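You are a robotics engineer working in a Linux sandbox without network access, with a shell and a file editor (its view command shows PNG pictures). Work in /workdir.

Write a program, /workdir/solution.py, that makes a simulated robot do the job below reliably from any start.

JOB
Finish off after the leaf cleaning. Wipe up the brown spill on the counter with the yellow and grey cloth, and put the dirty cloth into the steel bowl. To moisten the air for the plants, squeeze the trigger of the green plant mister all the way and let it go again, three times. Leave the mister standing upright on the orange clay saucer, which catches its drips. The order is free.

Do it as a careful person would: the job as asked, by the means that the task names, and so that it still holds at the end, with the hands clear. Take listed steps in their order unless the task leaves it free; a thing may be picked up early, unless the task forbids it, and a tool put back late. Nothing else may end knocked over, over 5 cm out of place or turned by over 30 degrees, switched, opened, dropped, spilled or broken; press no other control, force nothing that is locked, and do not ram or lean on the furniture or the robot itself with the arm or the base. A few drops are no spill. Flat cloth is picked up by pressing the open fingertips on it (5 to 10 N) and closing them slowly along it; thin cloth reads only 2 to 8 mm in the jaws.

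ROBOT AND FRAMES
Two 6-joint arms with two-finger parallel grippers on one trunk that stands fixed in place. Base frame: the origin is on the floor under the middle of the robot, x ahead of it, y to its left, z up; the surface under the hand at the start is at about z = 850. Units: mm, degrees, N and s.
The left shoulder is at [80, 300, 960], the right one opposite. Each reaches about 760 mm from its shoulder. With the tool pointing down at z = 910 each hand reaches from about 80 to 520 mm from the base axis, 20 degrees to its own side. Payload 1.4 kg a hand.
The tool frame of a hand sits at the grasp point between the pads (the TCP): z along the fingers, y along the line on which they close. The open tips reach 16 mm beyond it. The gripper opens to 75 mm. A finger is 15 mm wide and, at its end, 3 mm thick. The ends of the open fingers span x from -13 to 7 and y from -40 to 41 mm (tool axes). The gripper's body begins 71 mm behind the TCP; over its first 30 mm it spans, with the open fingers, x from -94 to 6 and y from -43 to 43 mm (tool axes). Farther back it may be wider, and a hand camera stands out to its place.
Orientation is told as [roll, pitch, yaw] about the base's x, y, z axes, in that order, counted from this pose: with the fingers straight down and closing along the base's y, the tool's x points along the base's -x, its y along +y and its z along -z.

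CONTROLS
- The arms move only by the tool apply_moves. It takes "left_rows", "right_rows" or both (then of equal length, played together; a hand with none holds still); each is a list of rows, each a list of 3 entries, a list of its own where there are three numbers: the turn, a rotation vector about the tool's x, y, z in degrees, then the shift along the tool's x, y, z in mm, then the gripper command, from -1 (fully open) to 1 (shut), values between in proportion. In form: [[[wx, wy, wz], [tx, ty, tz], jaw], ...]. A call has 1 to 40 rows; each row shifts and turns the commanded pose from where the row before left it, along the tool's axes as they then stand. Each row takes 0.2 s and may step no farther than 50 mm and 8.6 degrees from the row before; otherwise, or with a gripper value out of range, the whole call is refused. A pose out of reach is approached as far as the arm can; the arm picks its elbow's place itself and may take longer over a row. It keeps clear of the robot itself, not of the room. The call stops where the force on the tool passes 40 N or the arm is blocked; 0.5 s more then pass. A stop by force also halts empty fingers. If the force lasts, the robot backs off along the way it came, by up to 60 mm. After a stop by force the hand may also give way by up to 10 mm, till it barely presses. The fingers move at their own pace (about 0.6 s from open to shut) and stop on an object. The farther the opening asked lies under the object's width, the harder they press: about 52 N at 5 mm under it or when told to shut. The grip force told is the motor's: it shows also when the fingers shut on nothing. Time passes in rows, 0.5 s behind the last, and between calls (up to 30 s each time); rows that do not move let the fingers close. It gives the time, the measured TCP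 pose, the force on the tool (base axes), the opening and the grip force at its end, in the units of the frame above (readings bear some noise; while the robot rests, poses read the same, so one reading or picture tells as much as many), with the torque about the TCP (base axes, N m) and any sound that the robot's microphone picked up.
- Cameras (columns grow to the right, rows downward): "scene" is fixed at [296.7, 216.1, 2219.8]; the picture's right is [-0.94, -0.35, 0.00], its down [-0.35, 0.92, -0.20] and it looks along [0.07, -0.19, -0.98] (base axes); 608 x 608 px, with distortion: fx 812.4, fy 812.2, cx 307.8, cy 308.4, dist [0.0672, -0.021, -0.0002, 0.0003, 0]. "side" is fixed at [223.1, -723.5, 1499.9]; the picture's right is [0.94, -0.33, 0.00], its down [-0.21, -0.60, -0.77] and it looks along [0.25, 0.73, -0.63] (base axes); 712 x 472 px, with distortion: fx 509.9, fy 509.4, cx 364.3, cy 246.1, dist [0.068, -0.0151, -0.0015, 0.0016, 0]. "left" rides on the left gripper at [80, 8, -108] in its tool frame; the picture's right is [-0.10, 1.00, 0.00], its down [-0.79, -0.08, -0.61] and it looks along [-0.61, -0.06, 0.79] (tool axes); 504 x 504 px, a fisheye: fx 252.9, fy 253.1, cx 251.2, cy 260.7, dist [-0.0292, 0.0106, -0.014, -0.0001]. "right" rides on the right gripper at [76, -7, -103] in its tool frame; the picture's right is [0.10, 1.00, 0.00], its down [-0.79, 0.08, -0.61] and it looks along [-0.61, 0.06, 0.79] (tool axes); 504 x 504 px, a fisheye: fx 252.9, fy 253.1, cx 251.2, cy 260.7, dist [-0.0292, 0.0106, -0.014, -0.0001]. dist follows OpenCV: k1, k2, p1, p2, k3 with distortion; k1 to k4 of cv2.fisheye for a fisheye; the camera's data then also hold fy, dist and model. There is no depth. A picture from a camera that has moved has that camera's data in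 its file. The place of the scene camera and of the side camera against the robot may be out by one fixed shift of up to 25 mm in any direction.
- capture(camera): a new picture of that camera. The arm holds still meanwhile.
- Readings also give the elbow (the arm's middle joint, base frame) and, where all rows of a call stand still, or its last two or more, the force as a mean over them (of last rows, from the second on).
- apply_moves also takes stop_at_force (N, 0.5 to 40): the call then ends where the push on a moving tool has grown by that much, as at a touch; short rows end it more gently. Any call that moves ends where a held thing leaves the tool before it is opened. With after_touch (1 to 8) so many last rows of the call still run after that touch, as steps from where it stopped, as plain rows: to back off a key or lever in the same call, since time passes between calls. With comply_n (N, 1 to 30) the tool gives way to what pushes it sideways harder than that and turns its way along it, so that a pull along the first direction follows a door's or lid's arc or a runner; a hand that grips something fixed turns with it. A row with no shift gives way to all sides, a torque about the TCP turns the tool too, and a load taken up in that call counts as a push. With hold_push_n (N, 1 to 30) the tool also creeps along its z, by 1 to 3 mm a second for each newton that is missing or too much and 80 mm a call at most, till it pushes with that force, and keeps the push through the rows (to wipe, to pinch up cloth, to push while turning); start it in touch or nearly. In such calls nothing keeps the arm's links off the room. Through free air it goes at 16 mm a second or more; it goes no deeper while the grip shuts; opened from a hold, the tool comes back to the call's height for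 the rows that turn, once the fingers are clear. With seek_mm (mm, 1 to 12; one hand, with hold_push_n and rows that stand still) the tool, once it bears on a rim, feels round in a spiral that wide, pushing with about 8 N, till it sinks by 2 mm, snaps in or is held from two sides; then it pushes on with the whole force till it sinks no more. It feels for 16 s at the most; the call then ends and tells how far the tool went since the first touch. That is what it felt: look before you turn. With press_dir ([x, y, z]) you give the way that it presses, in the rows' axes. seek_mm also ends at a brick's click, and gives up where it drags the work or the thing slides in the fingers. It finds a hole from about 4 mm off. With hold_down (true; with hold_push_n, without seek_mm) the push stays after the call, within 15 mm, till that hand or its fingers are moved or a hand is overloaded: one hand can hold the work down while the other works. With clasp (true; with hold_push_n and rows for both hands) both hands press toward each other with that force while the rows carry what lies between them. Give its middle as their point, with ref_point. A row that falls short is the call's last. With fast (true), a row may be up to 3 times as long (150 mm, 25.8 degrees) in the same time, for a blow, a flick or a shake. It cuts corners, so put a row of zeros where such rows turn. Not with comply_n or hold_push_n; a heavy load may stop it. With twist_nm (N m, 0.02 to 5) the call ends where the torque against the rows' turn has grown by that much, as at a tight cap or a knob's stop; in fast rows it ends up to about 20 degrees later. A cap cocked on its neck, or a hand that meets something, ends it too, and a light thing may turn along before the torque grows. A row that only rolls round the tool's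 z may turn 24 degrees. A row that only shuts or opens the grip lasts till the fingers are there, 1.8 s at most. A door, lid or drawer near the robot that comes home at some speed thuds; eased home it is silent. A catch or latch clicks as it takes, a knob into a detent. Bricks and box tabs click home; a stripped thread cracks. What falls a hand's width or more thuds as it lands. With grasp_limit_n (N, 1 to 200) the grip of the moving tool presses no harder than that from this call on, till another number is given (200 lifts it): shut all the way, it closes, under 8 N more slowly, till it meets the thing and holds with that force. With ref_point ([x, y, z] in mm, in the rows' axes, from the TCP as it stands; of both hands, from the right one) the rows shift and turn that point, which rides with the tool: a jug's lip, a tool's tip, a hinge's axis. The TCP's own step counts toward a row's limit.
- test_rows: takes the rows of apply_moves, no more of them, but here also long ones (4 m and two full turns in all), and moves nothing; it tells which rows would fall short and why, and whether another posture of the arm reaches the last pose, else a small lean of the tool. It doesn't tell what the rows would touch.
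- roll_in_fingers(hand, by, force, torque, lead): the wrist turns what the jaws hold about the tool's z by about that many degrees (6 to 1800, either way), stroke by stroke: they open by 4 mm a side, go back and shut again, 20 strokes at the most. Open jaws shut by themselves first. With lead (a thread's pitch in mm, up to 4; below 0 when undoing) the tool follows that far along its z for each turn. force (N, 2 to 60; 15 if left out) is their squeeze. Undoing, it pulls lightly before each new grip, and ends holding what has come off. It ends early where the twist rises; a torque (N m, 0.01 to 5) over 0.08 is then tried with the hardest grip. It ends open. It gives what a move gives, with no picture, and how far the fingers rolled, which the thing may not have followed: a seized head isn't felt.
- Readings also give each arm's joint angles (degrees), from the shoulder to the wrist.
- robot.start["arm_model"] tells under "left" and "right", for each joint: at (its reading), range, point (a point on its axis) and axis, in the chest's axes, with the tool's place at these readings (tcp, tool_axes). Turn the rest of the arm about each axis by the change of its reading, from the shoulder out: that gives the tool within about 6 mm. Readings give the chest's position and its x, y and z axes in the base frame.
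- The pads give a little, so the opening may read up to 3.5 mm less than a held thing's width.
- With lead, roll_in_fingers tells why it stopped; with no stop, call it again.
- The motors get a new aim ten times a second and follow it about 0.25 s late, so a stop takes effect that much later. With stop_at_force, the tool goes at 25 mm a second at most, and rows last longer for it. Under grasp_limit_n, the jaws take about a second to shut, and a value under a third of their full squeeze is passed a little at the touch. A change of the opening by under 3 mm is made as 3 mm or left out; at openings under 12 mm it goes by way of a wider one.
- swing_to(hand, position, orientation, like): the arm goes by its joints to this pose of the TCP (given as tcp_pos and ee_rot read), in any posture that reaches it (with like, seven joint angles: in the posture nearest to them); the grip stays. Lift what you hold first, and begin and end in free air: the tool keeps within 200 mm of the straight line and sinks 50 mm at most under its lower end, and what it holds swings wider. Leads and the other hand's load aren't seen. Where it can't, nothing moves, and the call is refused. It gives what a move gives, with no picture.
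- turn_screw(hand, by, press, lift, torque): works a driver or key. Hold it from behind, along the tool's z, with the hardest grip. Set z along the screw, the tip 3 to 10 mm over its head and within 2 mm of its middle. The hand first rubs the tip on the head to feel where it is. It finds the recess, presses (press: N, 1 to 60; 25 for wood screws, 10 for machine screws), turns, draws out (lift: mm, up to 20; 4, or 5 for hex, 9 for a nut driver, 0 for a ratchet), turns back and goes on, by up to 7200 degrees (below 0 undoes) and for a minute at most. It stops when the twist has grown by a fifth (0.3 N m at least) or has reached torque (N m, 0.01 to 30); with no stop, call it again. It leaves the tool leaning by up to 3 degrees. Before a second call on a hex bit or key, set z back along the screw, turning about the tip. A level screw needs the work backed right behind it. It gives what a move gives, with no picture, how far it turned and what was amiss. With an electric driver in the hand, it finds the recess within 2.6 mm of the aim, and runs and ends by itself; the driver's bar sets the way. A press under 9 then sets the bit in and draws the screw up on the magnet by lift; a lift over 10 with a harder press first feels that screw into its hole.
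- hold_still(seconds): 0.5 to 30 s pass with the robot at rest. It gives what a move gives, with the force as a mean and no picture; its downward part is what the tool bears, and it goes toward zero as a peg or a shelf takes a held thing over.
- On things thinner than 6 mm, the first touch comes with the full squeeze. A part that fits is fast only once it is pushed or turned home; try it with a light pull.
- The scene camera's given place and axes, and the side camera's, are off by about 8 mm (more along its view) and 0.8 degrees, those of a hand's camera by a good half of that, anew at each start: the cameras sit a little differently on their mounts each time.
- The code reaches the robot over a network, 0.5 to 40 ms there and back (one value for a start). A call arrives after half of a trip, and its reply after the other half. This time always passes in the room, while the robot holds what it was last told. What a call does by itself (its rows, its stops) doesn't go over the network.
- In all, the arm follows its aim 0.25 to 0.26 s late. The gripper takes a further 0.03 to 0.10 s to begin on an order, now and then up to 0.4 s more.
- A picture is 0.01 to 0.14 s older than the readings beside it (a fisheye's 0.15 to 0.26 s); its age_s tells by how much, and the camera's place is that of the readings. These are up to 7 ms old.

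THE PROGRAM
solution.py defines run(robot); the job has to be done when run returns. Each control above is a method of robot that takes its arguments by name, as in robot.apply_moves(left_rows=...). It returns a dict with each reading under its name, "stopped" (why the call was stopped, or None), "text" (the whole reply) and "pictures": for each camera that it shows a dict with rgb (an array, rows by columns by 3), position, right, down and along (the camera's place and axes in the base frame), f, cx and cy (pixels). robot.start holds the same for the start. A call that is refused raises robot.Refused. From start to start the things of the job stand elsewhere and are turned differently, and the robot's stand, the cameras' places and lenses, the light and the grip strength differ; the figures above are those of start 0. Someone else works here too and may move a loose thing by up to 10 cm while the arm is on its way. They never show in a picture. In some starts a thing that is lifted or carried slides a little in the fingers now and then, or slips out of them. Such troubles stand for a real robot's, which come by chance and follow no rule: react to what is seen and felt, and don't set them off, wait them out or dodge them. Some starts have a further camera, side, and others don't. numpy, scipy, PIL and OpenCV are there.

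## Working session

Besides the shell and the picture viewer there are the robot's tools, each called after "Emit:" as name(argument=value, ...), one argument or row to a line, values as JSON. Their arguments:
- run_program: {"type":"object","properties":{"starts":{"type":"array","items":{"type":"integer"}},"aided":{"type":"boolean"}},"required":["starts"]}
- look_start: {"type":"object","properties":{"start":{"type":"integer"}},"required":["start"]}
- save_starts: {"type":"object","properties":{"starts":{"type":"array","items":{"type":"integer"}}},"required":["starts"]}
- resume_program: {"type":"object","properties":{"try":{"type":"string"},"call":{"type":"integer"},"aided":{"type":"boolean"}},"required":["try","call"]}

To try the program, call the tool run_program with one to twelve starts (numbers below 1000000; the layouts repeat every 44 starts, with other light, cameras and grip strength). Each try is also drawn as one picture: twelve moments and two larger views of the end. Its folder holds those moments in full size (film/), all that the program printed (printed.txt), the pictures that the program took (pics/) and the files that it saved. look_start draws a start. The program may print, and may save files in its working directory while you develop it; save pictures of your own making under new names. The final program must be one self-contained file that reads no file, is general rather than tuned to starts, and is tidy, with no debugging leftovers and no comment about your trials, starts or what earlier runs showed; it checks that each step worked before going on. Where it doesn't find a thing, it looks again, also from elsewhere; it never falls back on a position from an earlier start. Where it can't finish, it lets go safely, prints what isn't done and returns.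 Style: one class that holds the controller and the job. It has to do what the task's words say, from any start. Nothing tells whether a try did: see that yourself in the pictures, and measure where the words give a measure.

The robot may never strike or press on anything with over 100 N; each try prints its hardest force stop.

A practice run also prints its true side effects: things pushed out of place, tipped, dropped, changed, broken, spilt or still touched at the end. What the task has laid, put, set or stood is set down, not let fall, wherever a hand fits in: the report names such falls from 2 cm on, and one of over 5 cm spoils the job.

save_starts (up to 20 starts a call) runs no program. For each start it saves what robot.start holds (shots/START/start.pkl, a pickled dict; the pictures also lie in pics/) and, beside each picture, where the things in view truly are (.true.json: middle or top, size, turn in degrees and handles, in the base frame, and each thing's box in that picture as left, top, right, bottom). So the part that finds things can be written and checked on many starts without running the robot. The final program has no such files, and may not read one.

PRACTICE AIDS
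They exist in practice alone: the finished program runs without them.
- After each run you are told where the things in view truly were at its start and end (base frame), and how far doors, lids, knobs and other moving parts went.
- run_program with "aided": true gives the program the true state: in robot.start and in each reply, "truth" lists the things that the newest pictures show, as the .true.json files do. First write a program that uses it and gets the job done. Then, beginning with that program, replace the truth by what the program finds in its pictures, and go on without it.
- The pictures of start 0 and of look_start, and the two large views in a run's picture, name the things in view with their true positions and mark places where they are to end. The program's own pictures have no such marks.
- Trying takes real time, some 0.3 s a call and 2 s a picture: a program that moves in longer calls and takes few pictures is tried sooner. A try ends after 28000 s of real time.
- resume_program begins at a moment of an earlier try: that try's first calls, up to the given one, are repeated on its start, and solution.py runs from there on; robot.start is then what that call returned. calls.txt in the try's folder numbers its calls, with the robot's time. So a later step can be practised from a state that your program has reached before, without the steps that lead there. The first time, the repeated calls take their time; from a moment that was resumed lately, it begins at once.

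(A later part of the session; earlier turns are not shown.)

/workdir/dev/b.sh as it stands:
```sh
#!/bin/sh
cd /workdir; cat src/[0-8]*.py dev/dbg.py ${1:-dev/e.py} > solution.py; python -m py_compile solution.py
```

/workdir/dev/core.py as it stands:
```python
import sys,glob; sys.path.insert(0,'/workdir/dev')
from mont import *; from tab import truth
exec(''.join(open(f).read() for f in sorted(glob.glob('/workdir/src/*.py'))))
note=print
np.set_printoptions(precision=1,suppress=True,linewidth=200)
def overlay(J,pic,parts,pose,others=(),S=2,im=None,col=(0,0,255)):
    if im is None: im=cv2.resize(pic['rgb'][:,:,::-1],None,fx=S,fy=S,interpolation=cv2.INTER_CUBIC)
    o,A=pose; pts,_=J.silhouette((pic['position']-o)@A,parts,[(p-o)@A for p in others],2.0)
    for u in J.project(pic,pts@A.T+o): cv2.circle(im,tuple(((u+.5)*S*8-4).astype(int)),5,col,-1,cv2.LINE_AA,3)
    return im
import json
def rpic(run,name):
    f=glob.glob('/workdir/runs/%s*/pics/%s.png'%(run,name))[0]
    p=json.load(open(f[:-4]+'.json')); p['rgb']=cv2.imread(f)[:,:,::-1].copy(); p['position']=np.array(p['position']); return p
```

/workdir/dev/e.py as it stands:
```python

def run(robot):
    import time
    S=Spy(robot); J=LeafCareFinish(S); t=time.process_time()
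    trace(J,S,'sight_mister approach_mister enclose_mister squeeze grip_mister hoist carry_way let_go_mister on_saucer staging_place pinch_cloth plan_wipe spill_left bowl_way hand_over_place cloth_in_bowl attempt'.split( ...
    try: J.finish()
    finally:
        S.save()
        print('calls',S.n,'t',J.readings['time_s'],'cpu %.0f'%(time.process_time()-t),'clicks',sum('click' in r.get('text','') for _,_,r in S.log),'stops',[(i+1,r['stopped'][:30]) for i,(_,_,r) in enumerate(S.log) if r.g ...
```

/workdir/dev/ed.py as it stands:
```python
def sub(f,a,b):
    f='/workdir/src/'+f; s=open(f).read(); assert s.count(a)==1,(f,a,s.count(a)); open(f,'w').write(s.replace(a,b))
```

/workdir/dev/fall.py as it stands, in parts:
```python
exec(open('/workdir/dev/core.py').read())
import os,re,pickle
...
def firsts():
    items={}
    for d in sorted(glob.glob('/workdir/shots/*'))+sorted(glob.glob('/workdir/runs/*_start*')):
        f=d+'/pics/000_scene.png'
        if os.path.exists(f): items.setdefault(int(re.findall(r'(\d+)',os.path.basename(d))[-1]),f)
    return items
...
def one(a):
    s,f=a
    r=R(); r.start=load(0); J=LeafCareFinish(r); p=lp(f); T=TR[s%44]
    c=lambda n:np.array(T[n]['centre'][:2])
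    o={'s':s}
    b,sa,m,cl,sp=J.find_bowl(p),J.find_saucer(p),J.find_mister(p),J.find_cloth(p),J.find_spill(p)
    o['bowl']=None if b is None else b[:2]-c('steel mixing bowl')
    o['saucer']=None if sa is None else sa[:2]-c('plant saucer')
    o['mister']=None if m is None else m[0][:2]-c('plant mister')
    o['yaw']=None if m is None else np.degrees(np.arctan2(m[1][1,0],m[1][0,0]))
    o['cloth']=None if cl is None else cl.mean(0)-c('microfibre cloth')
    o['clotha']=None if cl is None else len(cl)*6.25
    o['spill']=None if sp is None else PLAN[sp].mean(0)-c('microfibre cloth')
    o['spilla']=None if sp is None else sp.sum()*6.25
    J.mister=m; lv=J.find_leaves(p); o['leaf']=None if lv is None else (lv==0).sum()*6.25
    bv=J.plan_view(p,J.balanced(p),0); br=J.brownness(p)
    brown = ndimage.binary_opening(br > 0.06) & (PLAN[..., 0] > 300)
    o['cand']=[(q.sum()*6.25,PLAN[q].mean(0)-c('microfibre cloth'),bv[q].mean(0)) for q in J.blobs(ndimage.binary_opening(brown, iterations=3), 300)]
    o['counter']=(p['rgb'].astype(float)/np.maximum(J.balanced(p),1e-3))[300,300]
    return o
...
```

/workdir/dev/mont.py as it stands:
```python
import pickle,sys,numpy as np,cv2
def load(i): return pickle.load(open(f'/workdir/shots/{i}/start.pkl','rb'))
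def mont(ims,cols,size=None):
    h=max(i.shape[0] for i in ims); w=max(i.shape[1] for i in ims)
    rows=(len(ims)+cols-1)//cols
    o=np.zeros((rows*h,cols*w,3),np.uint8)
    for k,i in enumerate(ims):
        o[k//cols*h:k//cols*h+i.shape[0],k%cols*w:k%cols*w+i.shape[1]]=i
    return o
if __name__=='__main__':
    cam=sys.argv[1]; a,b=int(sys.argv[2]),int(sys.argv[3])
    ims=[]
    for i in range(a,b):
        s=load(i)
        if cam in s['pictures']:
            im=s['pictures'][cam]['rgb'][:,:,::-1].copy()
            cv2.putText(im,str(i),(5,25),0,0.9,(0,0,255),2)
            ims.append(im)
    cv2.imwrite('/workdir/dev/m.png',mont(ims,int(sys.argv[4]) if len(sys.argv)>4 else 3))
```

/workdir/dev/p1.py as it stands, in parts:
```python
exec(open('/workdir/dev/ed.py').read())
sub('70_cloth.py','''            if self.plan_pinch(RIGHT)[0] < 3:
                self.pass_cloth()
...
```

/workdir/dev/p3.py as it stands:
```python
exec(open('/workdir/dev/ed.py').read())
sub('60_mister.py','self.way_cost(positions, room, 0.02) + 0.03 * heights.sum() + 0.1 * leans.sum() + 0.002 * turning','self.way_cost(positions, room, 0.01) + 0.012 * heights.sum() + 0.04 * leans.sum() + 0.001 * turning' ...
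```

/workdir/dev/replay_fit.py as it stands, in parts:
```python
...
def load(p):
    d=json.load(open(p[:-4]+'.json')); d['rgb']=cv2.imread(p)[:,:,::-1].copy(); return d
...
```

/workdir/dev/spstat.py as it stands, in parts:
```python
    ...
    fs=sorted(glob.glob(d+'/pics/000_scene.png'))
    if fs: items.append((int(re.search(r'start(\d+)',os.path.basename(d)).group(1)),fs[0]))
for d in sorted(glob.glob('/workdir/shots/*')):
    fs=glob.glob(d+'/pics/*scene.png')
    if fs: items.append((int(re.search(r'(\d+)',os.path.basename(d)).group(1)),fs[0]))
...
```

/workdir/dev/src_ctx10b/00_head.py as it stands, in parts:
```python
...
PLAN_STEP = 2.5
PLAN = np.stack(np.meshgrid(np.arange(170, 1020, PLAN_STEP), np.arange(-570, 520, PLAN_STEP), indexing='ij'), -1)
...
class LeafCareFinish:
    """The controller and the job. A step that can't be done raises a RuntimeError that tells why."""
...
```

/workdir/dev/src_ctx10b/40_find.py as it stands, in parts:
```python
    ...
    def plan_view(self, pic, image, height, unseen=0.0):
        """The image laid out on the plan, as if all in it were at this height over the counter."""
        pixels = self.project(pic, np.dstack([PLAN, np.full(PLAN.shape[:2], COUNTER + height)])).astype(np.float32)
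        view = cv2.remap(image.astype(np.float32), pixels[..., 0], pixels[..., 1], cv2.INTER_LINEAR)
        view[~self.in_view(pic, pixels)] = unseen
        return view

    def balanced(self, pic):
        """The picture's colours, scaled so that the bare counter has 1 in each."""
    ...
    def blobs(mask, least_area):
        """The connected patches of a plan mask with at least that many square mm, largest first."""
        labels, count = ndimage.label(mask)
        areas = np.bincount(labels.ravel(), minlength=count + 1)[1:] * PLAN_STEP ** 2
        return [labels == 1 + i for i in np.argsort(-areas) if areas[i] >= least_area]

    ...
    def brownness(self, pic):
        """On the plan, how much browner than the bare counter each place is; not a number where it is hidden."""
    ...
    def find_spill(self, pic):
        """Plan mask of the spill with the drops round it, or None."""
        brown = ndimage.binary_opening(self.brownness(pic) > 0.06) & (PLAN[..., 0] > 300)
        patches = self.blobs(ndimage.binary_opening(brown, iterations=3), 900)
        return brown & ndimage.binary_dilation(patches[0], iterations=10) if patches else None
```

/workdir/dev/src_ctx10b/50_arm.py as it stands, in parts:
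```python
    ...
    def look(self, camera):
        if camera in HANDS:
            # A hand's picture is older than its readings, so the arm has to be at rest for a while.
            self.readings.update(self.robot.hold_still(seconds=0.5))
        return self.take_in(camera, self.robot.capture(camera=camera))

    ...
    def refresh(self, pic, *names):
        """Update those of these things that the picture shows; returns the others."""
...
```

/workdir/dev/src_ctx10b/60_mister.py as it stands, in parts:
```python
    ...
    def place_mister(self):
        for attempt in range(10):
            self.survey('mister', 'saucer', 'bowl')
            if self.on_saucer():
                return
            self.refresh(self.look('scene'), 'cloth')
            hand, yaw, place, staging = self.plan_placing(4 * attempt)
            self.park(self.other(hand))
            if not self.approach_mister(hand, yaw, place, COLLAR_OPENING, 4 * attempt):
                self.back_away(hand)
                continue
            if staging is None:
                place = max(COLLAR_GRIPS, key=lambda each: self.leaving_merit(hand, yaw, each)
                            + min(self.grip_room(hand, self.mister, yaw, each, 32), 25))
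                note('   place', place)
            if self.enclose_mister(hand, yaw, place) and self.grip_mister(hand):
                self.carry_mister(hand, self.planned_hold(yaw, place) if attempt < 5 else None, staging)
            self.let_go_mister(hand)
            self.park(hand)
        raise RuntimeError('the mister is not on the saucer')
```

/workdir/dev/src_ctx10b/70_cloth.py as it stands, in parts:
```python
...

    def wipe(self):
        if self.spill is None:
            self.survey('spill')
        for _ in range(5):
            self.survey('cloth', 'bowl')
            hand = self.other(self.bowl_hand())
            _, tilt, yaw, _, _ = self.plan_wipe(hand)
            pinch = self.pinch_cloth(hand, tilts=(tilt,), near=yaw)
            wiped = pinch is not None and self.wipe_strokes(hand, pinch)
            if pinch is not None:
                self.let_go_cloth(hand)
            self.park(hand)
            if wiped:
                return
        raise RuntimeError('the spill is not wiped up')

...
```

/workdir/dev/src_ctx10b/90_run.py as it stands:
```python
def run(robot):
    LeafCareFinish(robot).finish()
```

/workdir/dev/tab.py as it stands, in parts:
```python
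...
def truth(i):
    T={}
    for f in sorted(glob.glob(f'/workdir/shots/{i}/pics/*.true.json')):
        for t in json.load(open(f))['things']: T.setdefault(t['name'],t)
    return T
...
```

View /workdir/dev/m.png

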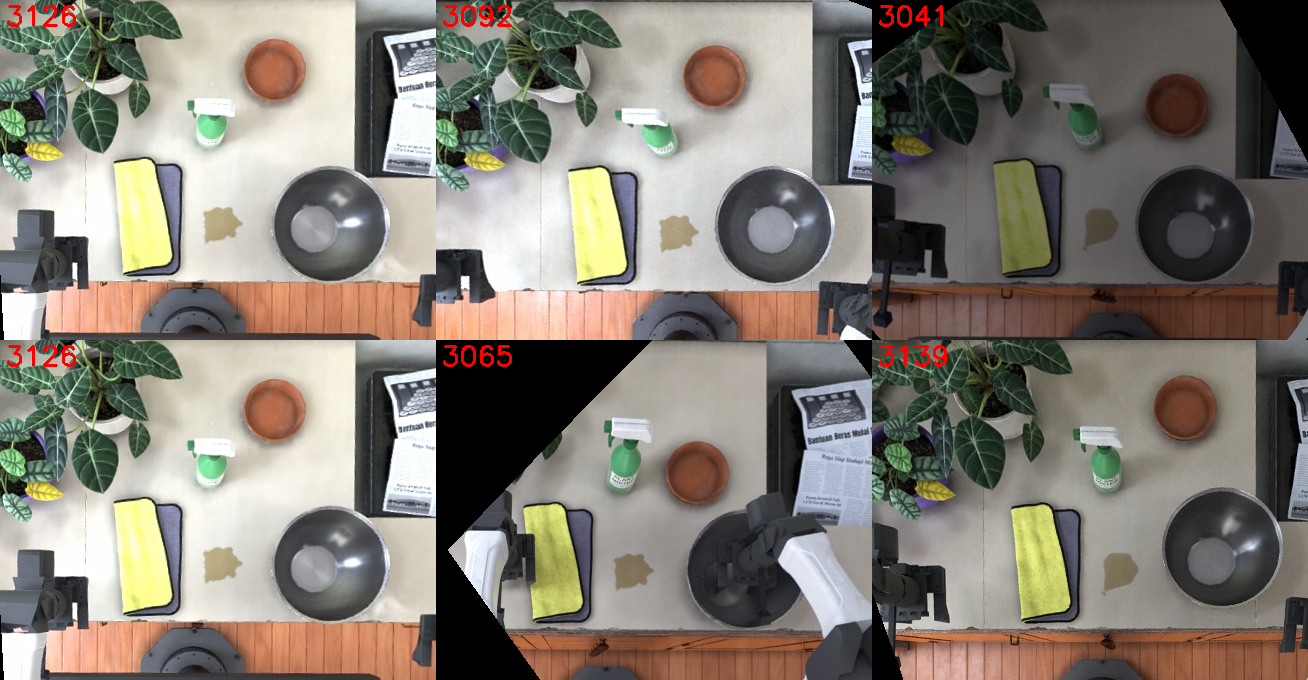

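View /workdir/shots/3150/pics/000_scene.png

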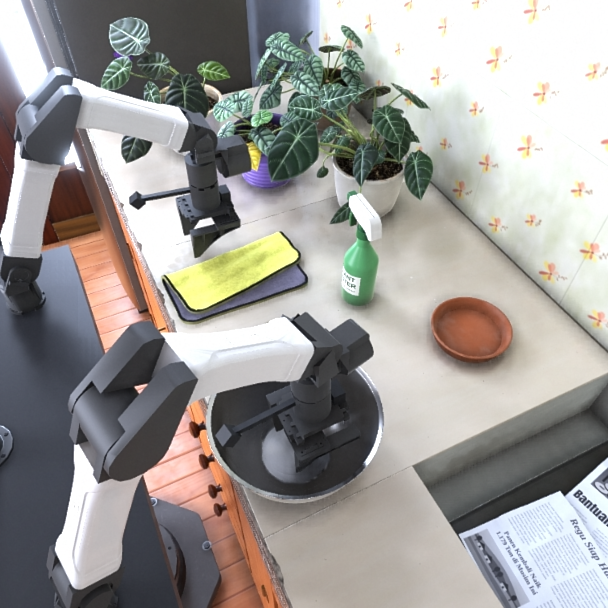

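```bash
cd /workdir && cat > /tmp/e1.py <<'E'
exec(open('/workdir/dev/ed.py').read())
sub('40_find.py','''        """Plan mask of the spill with the drops round it, or None."""
        brown = ndimage.binary_opening(self.brownness(pic) > 0.06) & (PLAN[..., 0] > 300)
        patches = self.blobs(ndimage.binary_opening(brown, iterations=3), 900)
        return brown & ndimage.binary_dilation(patches[0], iterations=10) if patches else None
''','''        """Plan mask of all that has shown of the spill, if it shows now: brown, and darker than the counter round it."""
        warmth, light = self.brownness(pic), self.plan_view(pic, self.balanced(pic)[..., 1], 0)
        brown = ndimage.binary_opening((warmth > 0.06) & (light < 1)) & (PLAN[..., 0] > 300)
        for patch in self.blobs(ndimage.binary_opening(brown, iterations=3), 900):
            near = ndimage.binary_dilation(patch, iterations=10)
            rim = near & ~ndimage.binary_dilation(patch, iterations=2)
            bare = rim & (warmth < np.median(warmth[patch]) - 0.05) & (light > 1.1 * np.median(light[patch]))
            if bare.sum() > 0.6 * rim.sum():
                return brown & near | (self.spill is not None and self.spill)
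        return None
''')
sub('70_cloth.py','''    def wipe(self):
        if self.spill is None:
''','''    def wipe(self):
        self.refresh(self.look('scene'), 'spill')
        if self.spill is None:
''')
sub('60_mister.py',"""            self.refresh(self.look('scene'), 'cloth')
""","""            self.refresh(self.look('scene'), 'cloth', 'spill')
""")
E
python /tmp/e1.py && OMP_NUM_THREADS=1 python dev/fall.py | grep spill && cat > dev/t.py <<'E'
import sys; sys.argv=['x']
exec(open('/workdir/dev/fall.py').read().split("if __name__")[0])
F=firsts(); rows=[]
for s,f in F.items():
    p=json.load(open(f[:-4]+'.json')); rows.append((s,s%44,*p['position'],np.degrees(np.arccos(-p['along'][2])),p['f']))
rows=np.array(rows)
print(np.percentile(rows,[0,5,25,50,75,95,100],axis=0))
print(rows[np.argsort(-rows[:,5])][:25])
print(rows[np.argsort(rows[:,2])][:6]); print(rows[np.argsort(-rows[:,2])][:6]); print(rows[np.argsort(-rows[:,3])][:6]); print(rows[np.argsort(rows[:,3])][:6])
E
python dev/t.py
```

```text
spill missing [3150] median [ -13.2 -177.3] worst [(3162, array([ -33., -211.])), (3068, array([  -4., -212.])), (86, array([ -41., -156.])), (3060, array([  19., -165.])), (3073, array([  19., -179.])), (47, array([  -5., -146.]))]
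spilla missing [3150] median 5618.75 worst [(1018, np.float64(4806.0)), (3042, np.float64(5081.0)), (34, np.float64(6150.0)), (3070, np.float64(6100.0)), (3065, np.float64(6094.0)), (3007, np.float64(5150.0))]
[[   0.     0.    56.4 -600.  1704.1    1.4  410.3]
 [  15.2    2.   104.1 -250.8 1873.9    5.1  481.6]
 [  85.2   10.2  225.1 -149.1 1908.6    8.7  554.9]
 [3026.5   21.   277.8  -72.8 1938.9   13.6  593.1]
 [3102.8   33.   368.6   32.5 1969.2   17.6  652.2]
 [3163.8   41.   459.3  192.8 2270.5   20.3  812.4]
 [3179.    43.   633.1  360.  2315.    40.4  812.4]]
[[3150.    26.   230.9 -600.  1704.1   40.4  554.8]
 [ 167.    35.   103.6  166.4 2226.2   23.1  812.4]
 [  82.    38.    65.4    9.8 2238.    22.1  812.4]
 [1033.    21.   158.3  -96.5 1898.5   22.1  541.6]
 [3112.    32.    84.6  224.4 2243.5   21.7  812.4]
 [3156.    32.   276.   244.3 1923.6   21.5  651.6]
 [  73.    29.   337.8  254.8 1863.6   21.2  663. ]
 [3012.    20.   509.7  229.3 1953.3   20.9  674. ]
 [3152.    28.   149.6  -61.2 1888.8   20.9  535.1]
 [3090.    10.    72.3   -0.3 2240.8   20.9  812.4]
 [3060.    24.    78.9    9.1 2202.    20.8  812.4]
 [  26.    26.   238.6  360.  2228.8   20.8  812.4]
 [3115.    35.   110.5 -213.7 2222.9   20.8  812.4]
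 [3035.    43.    86.5   41.6 2206.7   20.7  810.8]
 [3107.    27.   208.7  283.4 2246.2   20.5  812.4]
 [3001.     9.   101.8  166.5 2176.6   20.3  812.4]
 [3065.    29.   189.9  171.6 1850.8   20.3  629.4]
 [1032.    20.    74.9   23.  2260.3   20.3  812.4]
 [1028.    16.   184.7  -98.5 1854.8   20.2  575.6]
 [   7.     7.   352.8  261.3 1897.9   20.2  589.8]
 [ 125.    37.   297.2  190.2 1910.7   20.2  618.6]
 [3022.    30.   159.5    0.6 1927.8   20.1  722.3]
 [3077.    41.   272.9  164.1 1899.    20.   591.1]
 [  81.    37.   489.   211.5 1934.3   19.9  682.9]
 [  25.    25.   151.5 -149.2 1874.5   19.8  631.4]]
[[3108.    28.    56.4 -181.8 2225.3   19.3  812.4]
 [  82.    38.    65.4    9.8 2238.    22.1  812.4]
 [3090.    10.    72.3   -0.3 2240.8   20.9  812.4]
 [1012.     0.    74.   -75.5 2188.5   19.5  812.4]
 [1032.    20.    74.9   23.  2260.3   20.3  812.4]
 [3060.    24.    78.9    9.1 2202.    20.8  812.4]]
[[3155.    31.   633.1 -104.9 1996.5    8.6  584.2]
 [ 165.    33.   615.2  -71.4 1997.     4.8  566.2]
 [1029.    17.   607.2  -43.4 1953.1    8.7  562.9]
 [3104.    24.   573.1 -106.9 1940.7    8.2  532.3]
 [3141.    17.   570.1 -108.8 1953.5    6.8  570.5]
 [3161.    37.   547.1  192.7 1940.9   19.4  608.1]]
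[[  26.    26.   238.6  360.  2228.8   20.8  812.4]
 [3107.    27.   208.7  283.4 2246.2   20.5  812.4]
 [  27.    27.   293.4  270.3 2272.9   17.7  812.4]
 [   7.     7.   352.8  261.3 1897.9   20.2  589.8]
 [  73.    29.   337.8  254.8 1863.6   21.2  663. ]
 [  30.    30.   243.9  254.3 2285.8   16.1  812.4]]
[[3150.    26.   230.9 -600.  1704.1   40.4  554.8]
 [   6.     6.   285.5 -341.3 2289.4   13.   778. ]
 [  83.    39.   382.8 -309.1 1951.2   15.3  554.1]
 [3084.     4.   332.8 -306.  1875.5   18.7  595.2]
 [1025.    13.   246.9 -303.3 1897.2   18.5  616.7]
 [3130.     6.   232.3 -295.8 1909.5   18.5  577.7]]
```

```bash
cd /workdir && cat > dev/sp.py <<'E'
# spill before/after, placed by the true cloth position (independent of the finder)
exec(open('/workdir/dev/core.py').read())
import os,re
class R: pass
ims=[]
for d in sorted(sum([glob.glob('/workdir/runs/%s*'%a) for a in sys.argv[1:]],[])):
    fs=sorted(glob.glob(d+'/pics/*scene.png')); run=os.path.basename(d)
    r=R(); r.start=load(0); J=LeafCareFinish(r)
    a,b=[rpic(run,os.path.basename(f)[:-4]) for f in (fs[0],fs[-1])]
    xy=np.array(truth(int(re.search(r'start(\d+)',run).group(1))%44)['microfibre cloth']['centre'][:2])+[-13,-177]
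    c=((xy-PLAN[0,0])/PLAN_STEP).astype(int); sl=np.s_[c[0]-44:c[0]+44,c[1]-44:c[1]+44]
    t=[np.clip((J.plan_view(p,J.balanced(p),0)[sl]-1)*400+150,0,255).astype(np.uint8)[::-1,::-1,::-1] for p in (a,b)]
    v=cv2.resize(np.hstack(t),None,fx=1.6,fy=1.6); cv2.putText(v,run[9:],(3,15),0,0.5,(0,0,255),1); ims.append(v)
cv2.imwrite('/workdir/dev/m.png',mont(ims,4))
E
python dev/sp.py 050_start 042_start; sh dev/b.sh; cp -r src dev/src_ctx11a
```

```text
(no output)
```

View /workdir/dev/m.png

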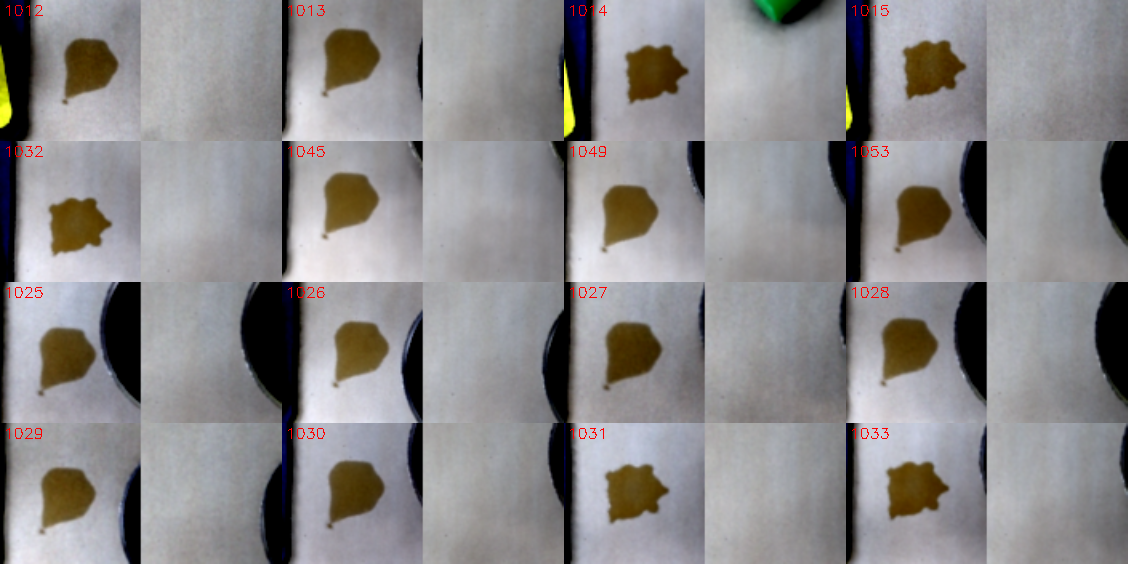

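Emit:
run_program(
  starts=[3150,3126,3041,1018],
  aided=true,
)

```text
start 3150: the program ran to its end; ended at 209 s after 150 calls; force stops 0; side effects: none; picture: runs/060_start3150/film.png
truly, at the start (base frame, mm): microfibre cloth middle [457.0, 190.0, 856.0], its own corners [[582.0, 112.0, 853.0], [598.0, 179.0, 858.0], [346.0, 129.0, 859.0], [323.0, 117.0, 854.0]], 57% lying open; steel mixing bowl middle [400.0, -216.0, 912.0], turned -175.0 degrees; trigger of the mister middle [660.0, 79.0, 1030.0], turned to -0.0 degrees (shut 0.0, open 20.0); plant mister middle [660.0, 40.0, 931.0], turned -90.0 degrees; plant saucer middle [800.0, -143.0, 864.0], turned 53.0 degrees; mid-height leaf at the front of the middle plant middle [543.0, 451.0, 1011.0], turned to 0.0 degrees (shut 0.0, open 55.0); wilted leaf middle [608.0, 420.0, 975.0], turned -90.0 degrees; largest low leaf at the front of the middle plant middle [560.0, 486.0, 988.0], turned to 0.0 degrees (shut 0.0, open 55.0); mid-height leaf at the front right of the middle p middle [624.0, 410.0, 1004.0], turned to 0.3 degrees (shut 0.0, open 55.0); long leaf of the back plant middle [630.0, 280.0, 1054.0], turned to 0.4 degrees (shut 0.0, open 55.0); stalk of the mid-height leaf at the front of the m middle [595.0, 479.0, 1003.0], turned to 0.1 degrees (shut 0.0, open -45.0); stalk of the largest low leaf at the front of the  middle [602.0, 488.0, 979.0], turned to 0.0 degrees (shut 0.0, open -45.0); second largest low leaf at the front of the middle middle [578.0, 513.0, 982.0], turned to -0.0 degrees (shut 0.0, open 55.0); smallest low leaf at the front of the middle plant middle [621.0, 470.0, 984.0], turned to 0.0 degrees (shut 0.0, open 55.0); stalk of the mid-height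 leaf at the front right of middle [635.0, 451.0, 989.0], turned to 0.0 degrees (shut 0.0, open -45.0); stalk of the smallest low leaf at the front of the middle [631.0, 478.0, 973.0], turned to -0.0 degrees (shut 0.0, open 45.0)
truly, at the end (base frame, mm): microfibre cloth middle [445.0, -189.0, 888.0], its own corners [[440.0, -240.0, 864.0], [426.0, -215.0, 863.0], [407.0, -154.0, 882.0], [413.0, -142.0, 874.0]], 17% lying open; steel mixing bowl middle [468.0, -186.0, 912.0], turned -179.0 degrees; trigger of the mister middle [779.0, -117.0, 1038.0], turned to -0.0 degrees (shut 0.0, open 20.0); plant mister middle [787.0, -155.0, 939.0], turned -79.0 degrees; plant saucer middle [800.0, -143.0, 864.0], turned 53.0 degrees; mid-height leaf at the front of the middle plant middle [543.0, 451.0, 1011.0], turned to 0.0 degrees (shut 0.0, open 55.0); dark leaf of the left plant middle [501.0, 563.0, 1040.0], turned to 0.8 degrees (shut 0.0, open 55.0); low leaf at the front right of the left plant middle [380.0, 609.0, 952.0], turned to 0.5 degrees (shut 0.0, open 55.0); mid-height leaf at the front right of the left pla middle [439.0, 631.0, 1027.0], turned to 0.0 degrees (shut 0.0, open 55.0); wilted leaf middle [608.0, 420.0, 975.0], turned -90.0 degrees; high leaf at the front of the middle plant middle [569.0, 521.0, 1029.0], turned to 0.1 degrees (shut 0.0, open 55.0); stalk of the mid-height leaf at the front of the m middle [595.0, 479.0, 1003.0], turned to 0.1 degrees (shut 0.0, open -45.0); mid-height leaf at the front right of the middle p middle [624.0, 410.0, 1004.0], turned to 0.3 degrees (shut 0.0, open 55.0); smaller high leaf at the front of the left plant middle [386.0, 683.0, 1077.0], turned to 0.1 degrees (shut 0.0, open 55.0); long leaf of the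 back plant middle [630.0, 280.0, 1054.0], turned to 0.4 degrees (shut 0.0, open 55.0); stalk of the largest low leaf at the front of the  middle [602.0, 488.0, 979.0], turned to 0.0 degrees (shut 0.0, open -45.0)
truly, parts that move: trigger of the mister turns from 0 (shut) to 20 (open) degrees: -0 at the start, -0 to 20 on the way, -0 at the end; mid-height leaf at the front of the middle plant turns from 0 (shut) to 55 (open) degrees: 0 at the start, 0 to 0 on the way, 0 at the end; largest low leaf at the front of the middle plant turns from 0 (shut) to 55 (open) degrees: 0 at the start, 0 to 0 on the way, 0 at the end; mid-height leaf at the front right of the middle p turns from 0 (shut) to 55 (open) degrees: 0.3 at the start, 0.3 to 0.3 on the way, 0.3 at the end; long leaf of the back plant turns from 0 (shut) to 55 (open) degrees: 0.4 at the start, 0.4 to 0.4 on the way, 0.4 at the end; stalk of the mid-height leaf at the front of the m turns from 0 (shut) to -45 (open) degrees: 0.1 at the start, 0.1 to 0.1 on the way, 0.1 at the end; stalk of the largest low leaf at the front of the  turns from 0 (shut) to -45 (open) degrees: 0 at the start, 0 to 0 on the way, 0 at the end; second largest low leaf at the front of the middle turns from 0 (shut) to 55 (open) degrees: -0 at the start, -0 to -0 on the way, -0 at the end
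calls 150 t 208.2 cpu 19 clicks 3 stops [] reach [] heard []

start 3126: the program ran to its end; ended at 196 s after 153 calls; force stops 0; side effects: none; picture: runs/060_start3126/film.png
truly, at the start (base frame, mm): microfibre cloth middle [457.0, 140.0, 856.0], its own corners [[582.0, 62.0, 853.0], [598.0, 129.0, 858.0], [346.0, 79.0, 859.0], [323.0, 67.0, 854.0]], 57% lying open; steel mixing bowl middle [431.0, -269.0, 912.0], turned 7.0 degrees; trigger of the mister middle [660.0, 29.0, 1030.0], turned to -0.0 degrees (shut 0.0, open 20.0); plant mister middle [660.0, -10.0, 931.0], turned -90.0 degrees; plant saucer middle [810.0, -165.0, 864.0], turned 155.0 degrees; mid-height leaf at the front of the middle plant middle [543.0, 401.0, 1011.0], turned to 0.0 degrees (shut 0.0, open 55.0); low leaf at the front right of the left plant middle [380.0, 559.0, 952.0], turned to 0.5 degrees (shut 0.0, open 55.0); dark leaf of the left plant middle [501.0, 513.0, 1040.0], turned to 0.8 degrees (shut 0.0, open 55.0); largest low leaf at the front of the middle plant middle [560.0, 436.0, 988.0], turned to 0.0 degrees (shut 0.0, open 55.0); wilted leaf middle [608.0, 370.0, 975.0], turned -90.0 degrees; mid-height leaf at the front right of the left pla middle [439.0, 581.0, 1027.0], turned to 0.0 degrees (shut 0.0, open 55.0); high leaf at the front of the middle plant middle [569.0, 471.0, 1029.0], turned to 0.1 degrees (shut 0.0, open 55.0); stalk of the mid-height leaf at the front of the m middle [595.0, 429.0, 1003.0], turned to 0.1 degrees (shut 0.0, open -45.0); second largest low leaf at the front of the middle middle [578.0, 463.0, 982.0], turned to -0.0 degrees (shut 0.0, open 55.0); mid-height leaf at the front right of the middle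 p middle [624.0, 360.0, 1004.0], turned to 0.3 degrees (shut 0.0, open 55.0); stalk of the largest low leaf at the front of the  middle [602.0, 438.0, 979.0], turned to 0.0 degrees (shut 0.0, open -45.0)
truly, at the end (base frame, mm): microfibre cloth middle [410.0, -267.0, 888.0], its own corners [[385.0, -294.0, 856.0], [405.0, -236.0, 859.0], [349.0, -234.0, 894.0], [377.0, -250.0, 861.0]], 16% lying open; steel mixing bowl middle [431.0, -269.0, 912.0], turned 7.0 degrees; trigger of the mister middle [801.0, -125.0, 1038.0], turned to -0.0 degrees (shut 0.0, open 20.0); plant mister middle [801.0, -165.0, 939.0], turned -90.0 degrees; plant saucer middle [810.0, -165.0, 864.0], turned 155.0 degrees; dark leaf of the left plant middle [501.0, 513.0, 1040.0], turned to 0.8 degrees (shut 0.0, open 55.0); mid-height leaf at the front of the middle plant middle [543.0, 401.0, 1011.0], turned to 0.0 degrees (shut 0.0, open 55.0); largest low leaf at the front of the middle plant middle [560.0, 436.0, 988.0], turned to 0.0 degrees (shut 0.0, open 55.0); high leaf at the front of the middle plant middle [569.0, 471.0, 1029.0], turned to 0.1 degrees (shut 0.0, open 55.0); second largest low leaf at the front of the middle middle [578.0, 463.0, 982.0], turned to -0.0 degrees (shut 0.0, open 55.0); wilted leaf middle [608.0, 370.0, 975.0], turned -90.0 degrees; stalk of the mid-height leaf at the front of the m middle [595.0, 429.0, 1003.0], turned to 0.1 degrees (shut 0.0, open -45.0); stalk of the largest low leaf at the front of the  middle [602.0, 438.0, 979.0], turned to 0.0 degrees (shut 0.0, open -45.0); stalk of the high leaf at the front of the middle  middle [609.0, 454.0, 1004.0], turned to 0.0 degrees (shut 0.0, open -45.0); mid-height leaf at the front right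 of the middle p middle [624.0, 360.0, 1004.0], turned to 0.3 degrees (shut 0.0, open 55.0); stalk of the second largest low leaf at the front  middle [611.0, 451.0, 977.0], turned to -0.0 degrees (shut 0.0, open -45.0)
truly, parts that move: trigger of the mister turns from 0 (shut) to 20 (open) degrees: -0 at the start, -0 to 20 on the way, -0 at the end; mid-height leaf at the front of the middle plant turns from 0 (shut) to 55 (open) degrees: 0 at the start, 0 to 0 on the way, 0 at the end; low leaf at the front right of the left plant turns from 0 (shut) to 55 (open) degrees: 0.5 at the start, 0.5 to 0.5 on the way, 0.5 at the end; dark leaf of the left plant turns from 0 (shut) to 55 (open) degrees: 0.8 at the start, 0.8 to 0.8 on the way, 0.8 at the end; largest low leaf at the front of the middle plant turns from 0 (shut) to 55 (open) degrees: 0 at the start, 0 to 0 on the way, 0 at the end; mid-height leaf at the front right of the left pla turns from 0 (shut) to 55 (open) degrees: 0 at the start, 0 to 0 on the way, 0 at the end; high leaf at the front of the middle plant turns from 0 (shut) to 55 (open) degrees: 0.1 at the start, 0.1 to 0.1 on the way, 0.1 at the end; stalk of the mid-height leaf at the front of the m turns from 0 (shut) to -45 (open) degrees: 0.1 at the start, 0.1 to 0.1 on the way, 0.1 at the end
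calls 153 t 195.4 cpu 18 clicks 3 stops [] reach [] heard []

start 3041: the program ran to its end; ended at 211 s after 160 calls; force stops 0; side effects: none; picture: runs/060_start3041/film.png
truly, at the start (base frame, mm): microfibre cloth middle [457.0, 140.0, 856.0], its own corners [[582.0, 62.0, 853.0], [598.0, 129.0, 858.0], [346.0, 79.0, 859.0], [323.0, 67.0, 854.0]], 57% lying open; steel mixing bowl middle [419.0, -259.0, 912.0], turned -177.0 degrees; trigger of the mister middle [660.0, 29.0, 1030.0], turned to -0.0 degrees (shut 0.0, open 20.0); plant mister middle [660.0, -10.0, 931.0], turned -90.0 degrees; plant saucer middle [725.0, -223.0, 864.0], turned -51.0 degrees; mid-height leaf at the front of the middle plant middle [543.0, 401.0, 1011.0], turned to 0.0 degrees (shut 0.0, open 55.0); low leaf at the front right of the left plant middle [380.0, 559.0, 952.0], turned to 0.5 degrees (shut 0.0, open 55.0); dark leaf of the left plant middle [501.0, 513.0, 1040.0], turned to 0.8 degrees (shut 0.0, open 55.0); largest low leaf at the front of the middle plant middle [560.0, 436.0, 988.0], turned to 0.0 degrees (shut 0.0, open 55.0); wilted leaf middle [608.0, 370.0, 975.0], turned -90.0 degrees; mid-height leaf at the front right of the left pla middle [439.0, 581.0, 1027.0], turned to 0.0 degrees (shut 0.0, open 55.0); high leaf at the front of the middle plant middle [569.0, 471.0, 1029.0], turned to 0.1 degrees (shut 0.0, open 55.0); stalk of the mid-height leaf at the front of the m middle [595.0, 429.0, 1003.0], turned to 0.1 degrees (shut 0.0, open -45.0); second largest low leaf at the front of the middle middle [578.0, 463.0, 982.0], turned to -0.0 degrees (shut 0.0, open 55.0); mid-height leaf at the front right of the middle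 p middle [624.0, 360.0, 1004.0], turned to 0.3 degrees (shut 0.0, open 55.0); long leaf of the back plant middle [630.0, 230.0, 1054.0], turned to 0.4 degrees (shut 0.0, open 55.0)
truly, at the end (base frame, mm): microfibre cloth middle [402.0, -260.0, 885.0], its own corners [[378.0, -291.0, 857.0], [394.0, -247.0, 863.0], [348.0, -235.0, 878.0], [382.0, -246.0, 857.0]], 16% lying open; steel mixing bowl middle [419.0, -259.0, 912.0], turned -177.0 degrees; trigger of the mister middle [728.0, -187.0, 1038.0], turned to -0.0 degrees (shut 0.0, open 20.0); plant mister middle [722.0, -225.0, 939.0], turned -100.0 degrees; plant saucer middle [725.0, -223.0, 864.0], turned -51.0 degrees; low leaf at the front right of the left plant middle [380.0, 559.0, 952.0], turned to 0.5 degrees (shut 0.0, open 55.0); dark leaf of the left plant middle [501.0, 513.0, 1040.0], turned to 0.8 degrees (shut 0.0, open 55.0); mid-height leaf at the front of the middle plant middle [543.0, 401.0, 1011.0], turned to 0.0 degrees (shut 0.0, open 55.0); mid-height leaf at the front right of the left pla middle [439.0, 581.0, 1027.0], turned to 0.0 degrees (shut 0.0, open 55.0); smaller high leaf at the front of the left plant middle [386.0, 633.0, 1077.0], turned to 0.1 degrees (shut 0.0, open 55.0); largest low leaf at the front of the middle plant middle [560.0, 436.0, 988.0], turned to 0.0 degrees (shut 0.0, open 55.0); high leaf at the front of the middle plant middle [569.0, 471.0, 1029.0], turned to 0.1 degrees (shut 0.0, open 55.0); second largest low leaf at the front of the middle middle [578.0, 463.0, 982.0], turned to -0.0 degrees (shut 0.0, open 55.0); wilted leaf middle [608.0, 370.0, 975.0], turned -90.0 degrees; stalk of the mid-height leaf at the front of the m middle [595.0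, 429.0, 1003.0], turned to 0.1 degrees (shut 0.0, open -45.0); stalk of the low leaf at the front right of the le middle [472.0, 614.0, 985.0], turned to 0.2 degrees (shut 0.0, open -45.0)
truly, parts that move: trigger of the mister turns from 0 (shut) to 20 (open) degrees: -0 at the start, -0 to 20 on the way, -0 at the end; mid-height leaf at the front of the middle plant turns from 0 (shut) to 55 (open) degrees: 0 at the start, 0 to 0 on the way, 0 at the end; low leaf at the front right of the left plant turns from 0 (shut) to 55 (open) degrees: 0.5 at the start, 0.5 to 0.5 on the way, 0.5 at the end; dark leaf of the left plant turns from 0 (shut) to 55 (open) degrees: 0.8 at the start, 0.8 to 0.8 on the way, 0.8 at the end; largest low leaf at the front of the middle plant turns from 0 (shut) to 55 (open) degrees: 0 at the start, 0 to 0 on the way, 0 at the end; mid-height leaf at the front right of the left pla turns from 0 (shut) to 55 (open) degrees: 0 at the start, 0 to 0 on the way, 0 at the end; high leaf at the front of the middle plant turns from 0 (shut) to 55 (open) degrees: 0.1 at the start, 0.1 to 0.1 on the way, 0.1 at the end; stalk of the mid-height leaf at the front of the m turns from 0 (shut) to -45 (open) degrees: 0.1 at the start, 0.1 to 0.1 on the way, 0.1 at the end
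calls 160 t 209.9 cpu 24 clicks 3 stops [(144, 'stopped in row 9 (right hand):')] reach [] heard []

start 1018: the program ran to its end; ended at 221 s after 161 calls; force stops 0; side effects: none; picture: runs/060_start1018/film.png
truly, at the start (base frame, mm): microfibre cloth middle [457.0, 140.0, 856.0], its own corners [[582.0, 62.0, 853.0], [598.0, 129.0, 858.0], [346.0, 79.0, 859.0], [323.0, 67.0, 854.0]], 57% lying open; steel mixing bowl middle [443.0, -239.0, 912.0], turned -93.0 degrees; trigger of the mister middle [660.0, 29.0, 1030.0], turned to -0.0 degrees (shut 0.0, open 20.0); plant mister middle [660.0, -10.0, 931.0], turned -90.0 degrees; plant saucer middle [785.0, -216.0, 864.0], turned 122.0 degrees; mid-height leaf at the front of the middle plant middle [543.0, 401.0, 1011.0], turned to 0.0 degrees (shut 0.0, open 55.0); low leaf at the front right of the left plant middle [380.0, 559.0, 952.0], turned to 0.5 degrees (shut 0.0, open 55.0); dark leaf of the left plant middle [501.0, 513.0, 1040.0], turned to 0.8 degrees (shut 0.0, open 55.0); largest low leaf at the front of the middle plant middle [560.0, 436.0, 988.0], turned to 0.0 degrees (shut 0.0, open 55.0); wilted leaf middle [608.0, 370.0, 975.0], turned -90.0 degrees; mid-height leaf at the front right of the left pla middle [439.0, 581.0, 1027.0], turned to 0.0 degrees (shut 0.0, open 55.0); high leaf at the front of the middle plant middle [569.0, 471.0, 1029.0], turned to 0.1 degrees (shut 0.0, open 55.0); stalk of the mid-height leaf at the front of the m middle [595.0, 429.0, 1003.0], turned to 0.1 degrees (shut 0.0, open -45.0); second largest low leaf at the front of the middle middle [578.0, 463.0, 982.0], turned to -0.0 degrees (shut 0.0, open 55.0); mid-height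 leaf at the front right of the middle p middle [624.0, 360.0, 1004.0], turned to 0.3 degrees (shut 0.0, open 55.0); long leaf of the back plant middle [630.0, 230.0, 1054.0], turned to 0.4 degrees (shut 0.0, open 55.0)
truly, at the end (base frame, mm): microfibre cloth middle [428.0, -233.0, 886.0], its own corners [[396.0, -231.0, 856.0], [407.0, -252.0, 856.0], [366.0, -196.0, 908.0], [373.0, -207.0, 882.0]], 18% lying open; steel mixing bowl middle [443.0, -239.0, 912.0], turned -93.0 degrees; trigger of the mister middle [774.0, -177.0, 1038.0], turned to -0.0 degrees (shut 0.0, open 20.0); plant mister middle [778.0, -216.0, 939.0], turned -84.0 degrees; plant saucer middle [785.0, -216.0, 864.0], turned 122.0 degrees; low leaf at the front right of the left plant middle [380.0, 559.0, 952.0], turned to 0.5 degrees (shut 0.0, open 55.0); dark leaf of the left plant middle [501.0, 513.0, 1040.0], turned to 0.8 degrees (shut 0.0, open 55.0); mid-height leaf at the front of the middle plant middle [543.0, 401.0, 1011.0], turned to 0.0 degrees (shut 0.0, open 55.0); mid-height leaf at the front right of the left pla middle [439.0, 581.0, 1027.0], turned to 0.0 degrees (shut 0.0, open 55.0); smaller high leaf at the front of the left plant middle [386.0, 633.0, 1077.0], turned to 0.1 degrees (shut 0.0, open 55.0); high leaf at the front of the middle plant middle [569.0, 471.0, 1029.0], turned to 0.1 degrees (shut 0.0, open 55.0); second largest low leaf at the front of the middle middle [578.0, 463.0, 982.0], turned to -0.0 degrees (shut 0.0, open 55.0); wilted leaf middle [608.0, 370.0, 975.0], turned -90.0 degrees; stalk of the mid-height leaf at the front of the m middle [595.0, 429.0, 1003.0], turned to 0.1 degrees (shut 0.0, open -45.0); larger high leaf at the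 front of the left plant middle [472.0, 638.0, 1076.0], turned to 0.3 degrees (shut 0.0, open 55.0); stalk of the largest low leaf at the front of the  middle [602.0, 438.0, 979.0], turned to 0.0 degrees (shut 0.0, open -45.0)
truly, parts that move: trigger of the mister turns from 0 (shut) to 20 (open) degrees: -0 at the start, -0 to 20 on the way, -0 at the end; mid-height leaf at the front of the middle plant turns from 0 (shut) to 55 (open) degrees: 0 at the start, 0 to 0 on the way, 0 at the end; low leaf at the front right of the left plant turns from 0 (shut) to 55 (open) degrees: 0.5 at the start, 0.5 to 0.5 on the way, 0.5 at the end; dark leaf of the left plant turns from 0 (shut) to 55 (open) degrees: 0.8 at the start, 0.8 to 0.8 on the way, 0.8 at the end; largest low leaf at the front of the middle plant turns from 0 (shut) to 55 (open) degrees: 0 at the start, 0 to 0 on the way, 0 at the end; mid-height leaf at the front right of the left pla turns from 0 (shut) to 55 (open) degrees: 0 at the start, 0 to 0 on the way, 0 at the end; high leaf at the front of the middle plant turns from 0 (shut) to 55 (open) degrees: 0.1 at the start, 0.1 to 0.1 on the way, 0.1 at the end; stalk of the mid-height leaf at the front of the m turns from 0 (shut) to -45 (open) degrees: 0.1 at the start, 0.1 to 0.1 on the way, 0.1 at the end
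calls 161 t 220.2 cpu 22 clicks 3 stops [] reach [] heard []
```

```bash
cd /workdir && python dev/sp.py 060_start; python dev/near.py 60 60; cat dev/lg.py | head -30; python dev/lg.py 060_start3150 bowl | head -20
```

```text
060 3150 L26 approac=3 saucer17
import pickle,sys,glob,numpy as np
np.set_printoptions(precision=1,suppress=True,linewidth=200)
# lg.py RUN first last : calls with pose ; lg.py RUN thing : when the thing moved
L=pickle.load(open(glob.glob('/workdir/runs/'+sys.argv[1]+'*/log.pkl')[0],'rb'))
if sys.argv[2].isdigit():
    for i in range(int(sys.argv[2]),int(sys.argv[3])+1):
        k,kw,r=L[i-1]
        h=[x for x in ('left','right') if x+'_rows' in kw]
        if not h:
            T={t['name']:t for t in r.get('truth',[])}; m=T.get('plant mister')
            print(i,k,kw,(m['centre'],m['tilt']) if m else ''); continue
        h=h[0]; rows=kw[h+'_rows']
        print(i,h[0],len(rows),'sum',np.sum([x[1] for x in rows],0),'pos',r[h+'_tcp_pos'],r[h+'_ee_rot'],'F',r[h+'_wrist_force'],'op',r[h+'_opening'],'elb',r[h+'_elbow'])
        for l in r['text'].split('\n'):
            if 'out of reach' in l or 'stopped' in l: print('    ',l[:420])
else:
    last=None
    for i,(k,kw,r) in enumerate(L):
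        for t in r.get('truth',[]):
            if sys.argv[2] in t['name'] and 'trigger' not in t['name'] and 'head' not in t['name']:
                c=np.array(t['centre'])
                if last is None or np.linalg.norm(c-last)>(float(sys.argv[3]) if len(sys.argv)>3 else 2.5): print(i+1,r.get('time_s'),c,t.get('tilt')); last=c
1 None [ 400. -216.  912.] 0
4 5.6 [ 468. -186.  912.] 0
```

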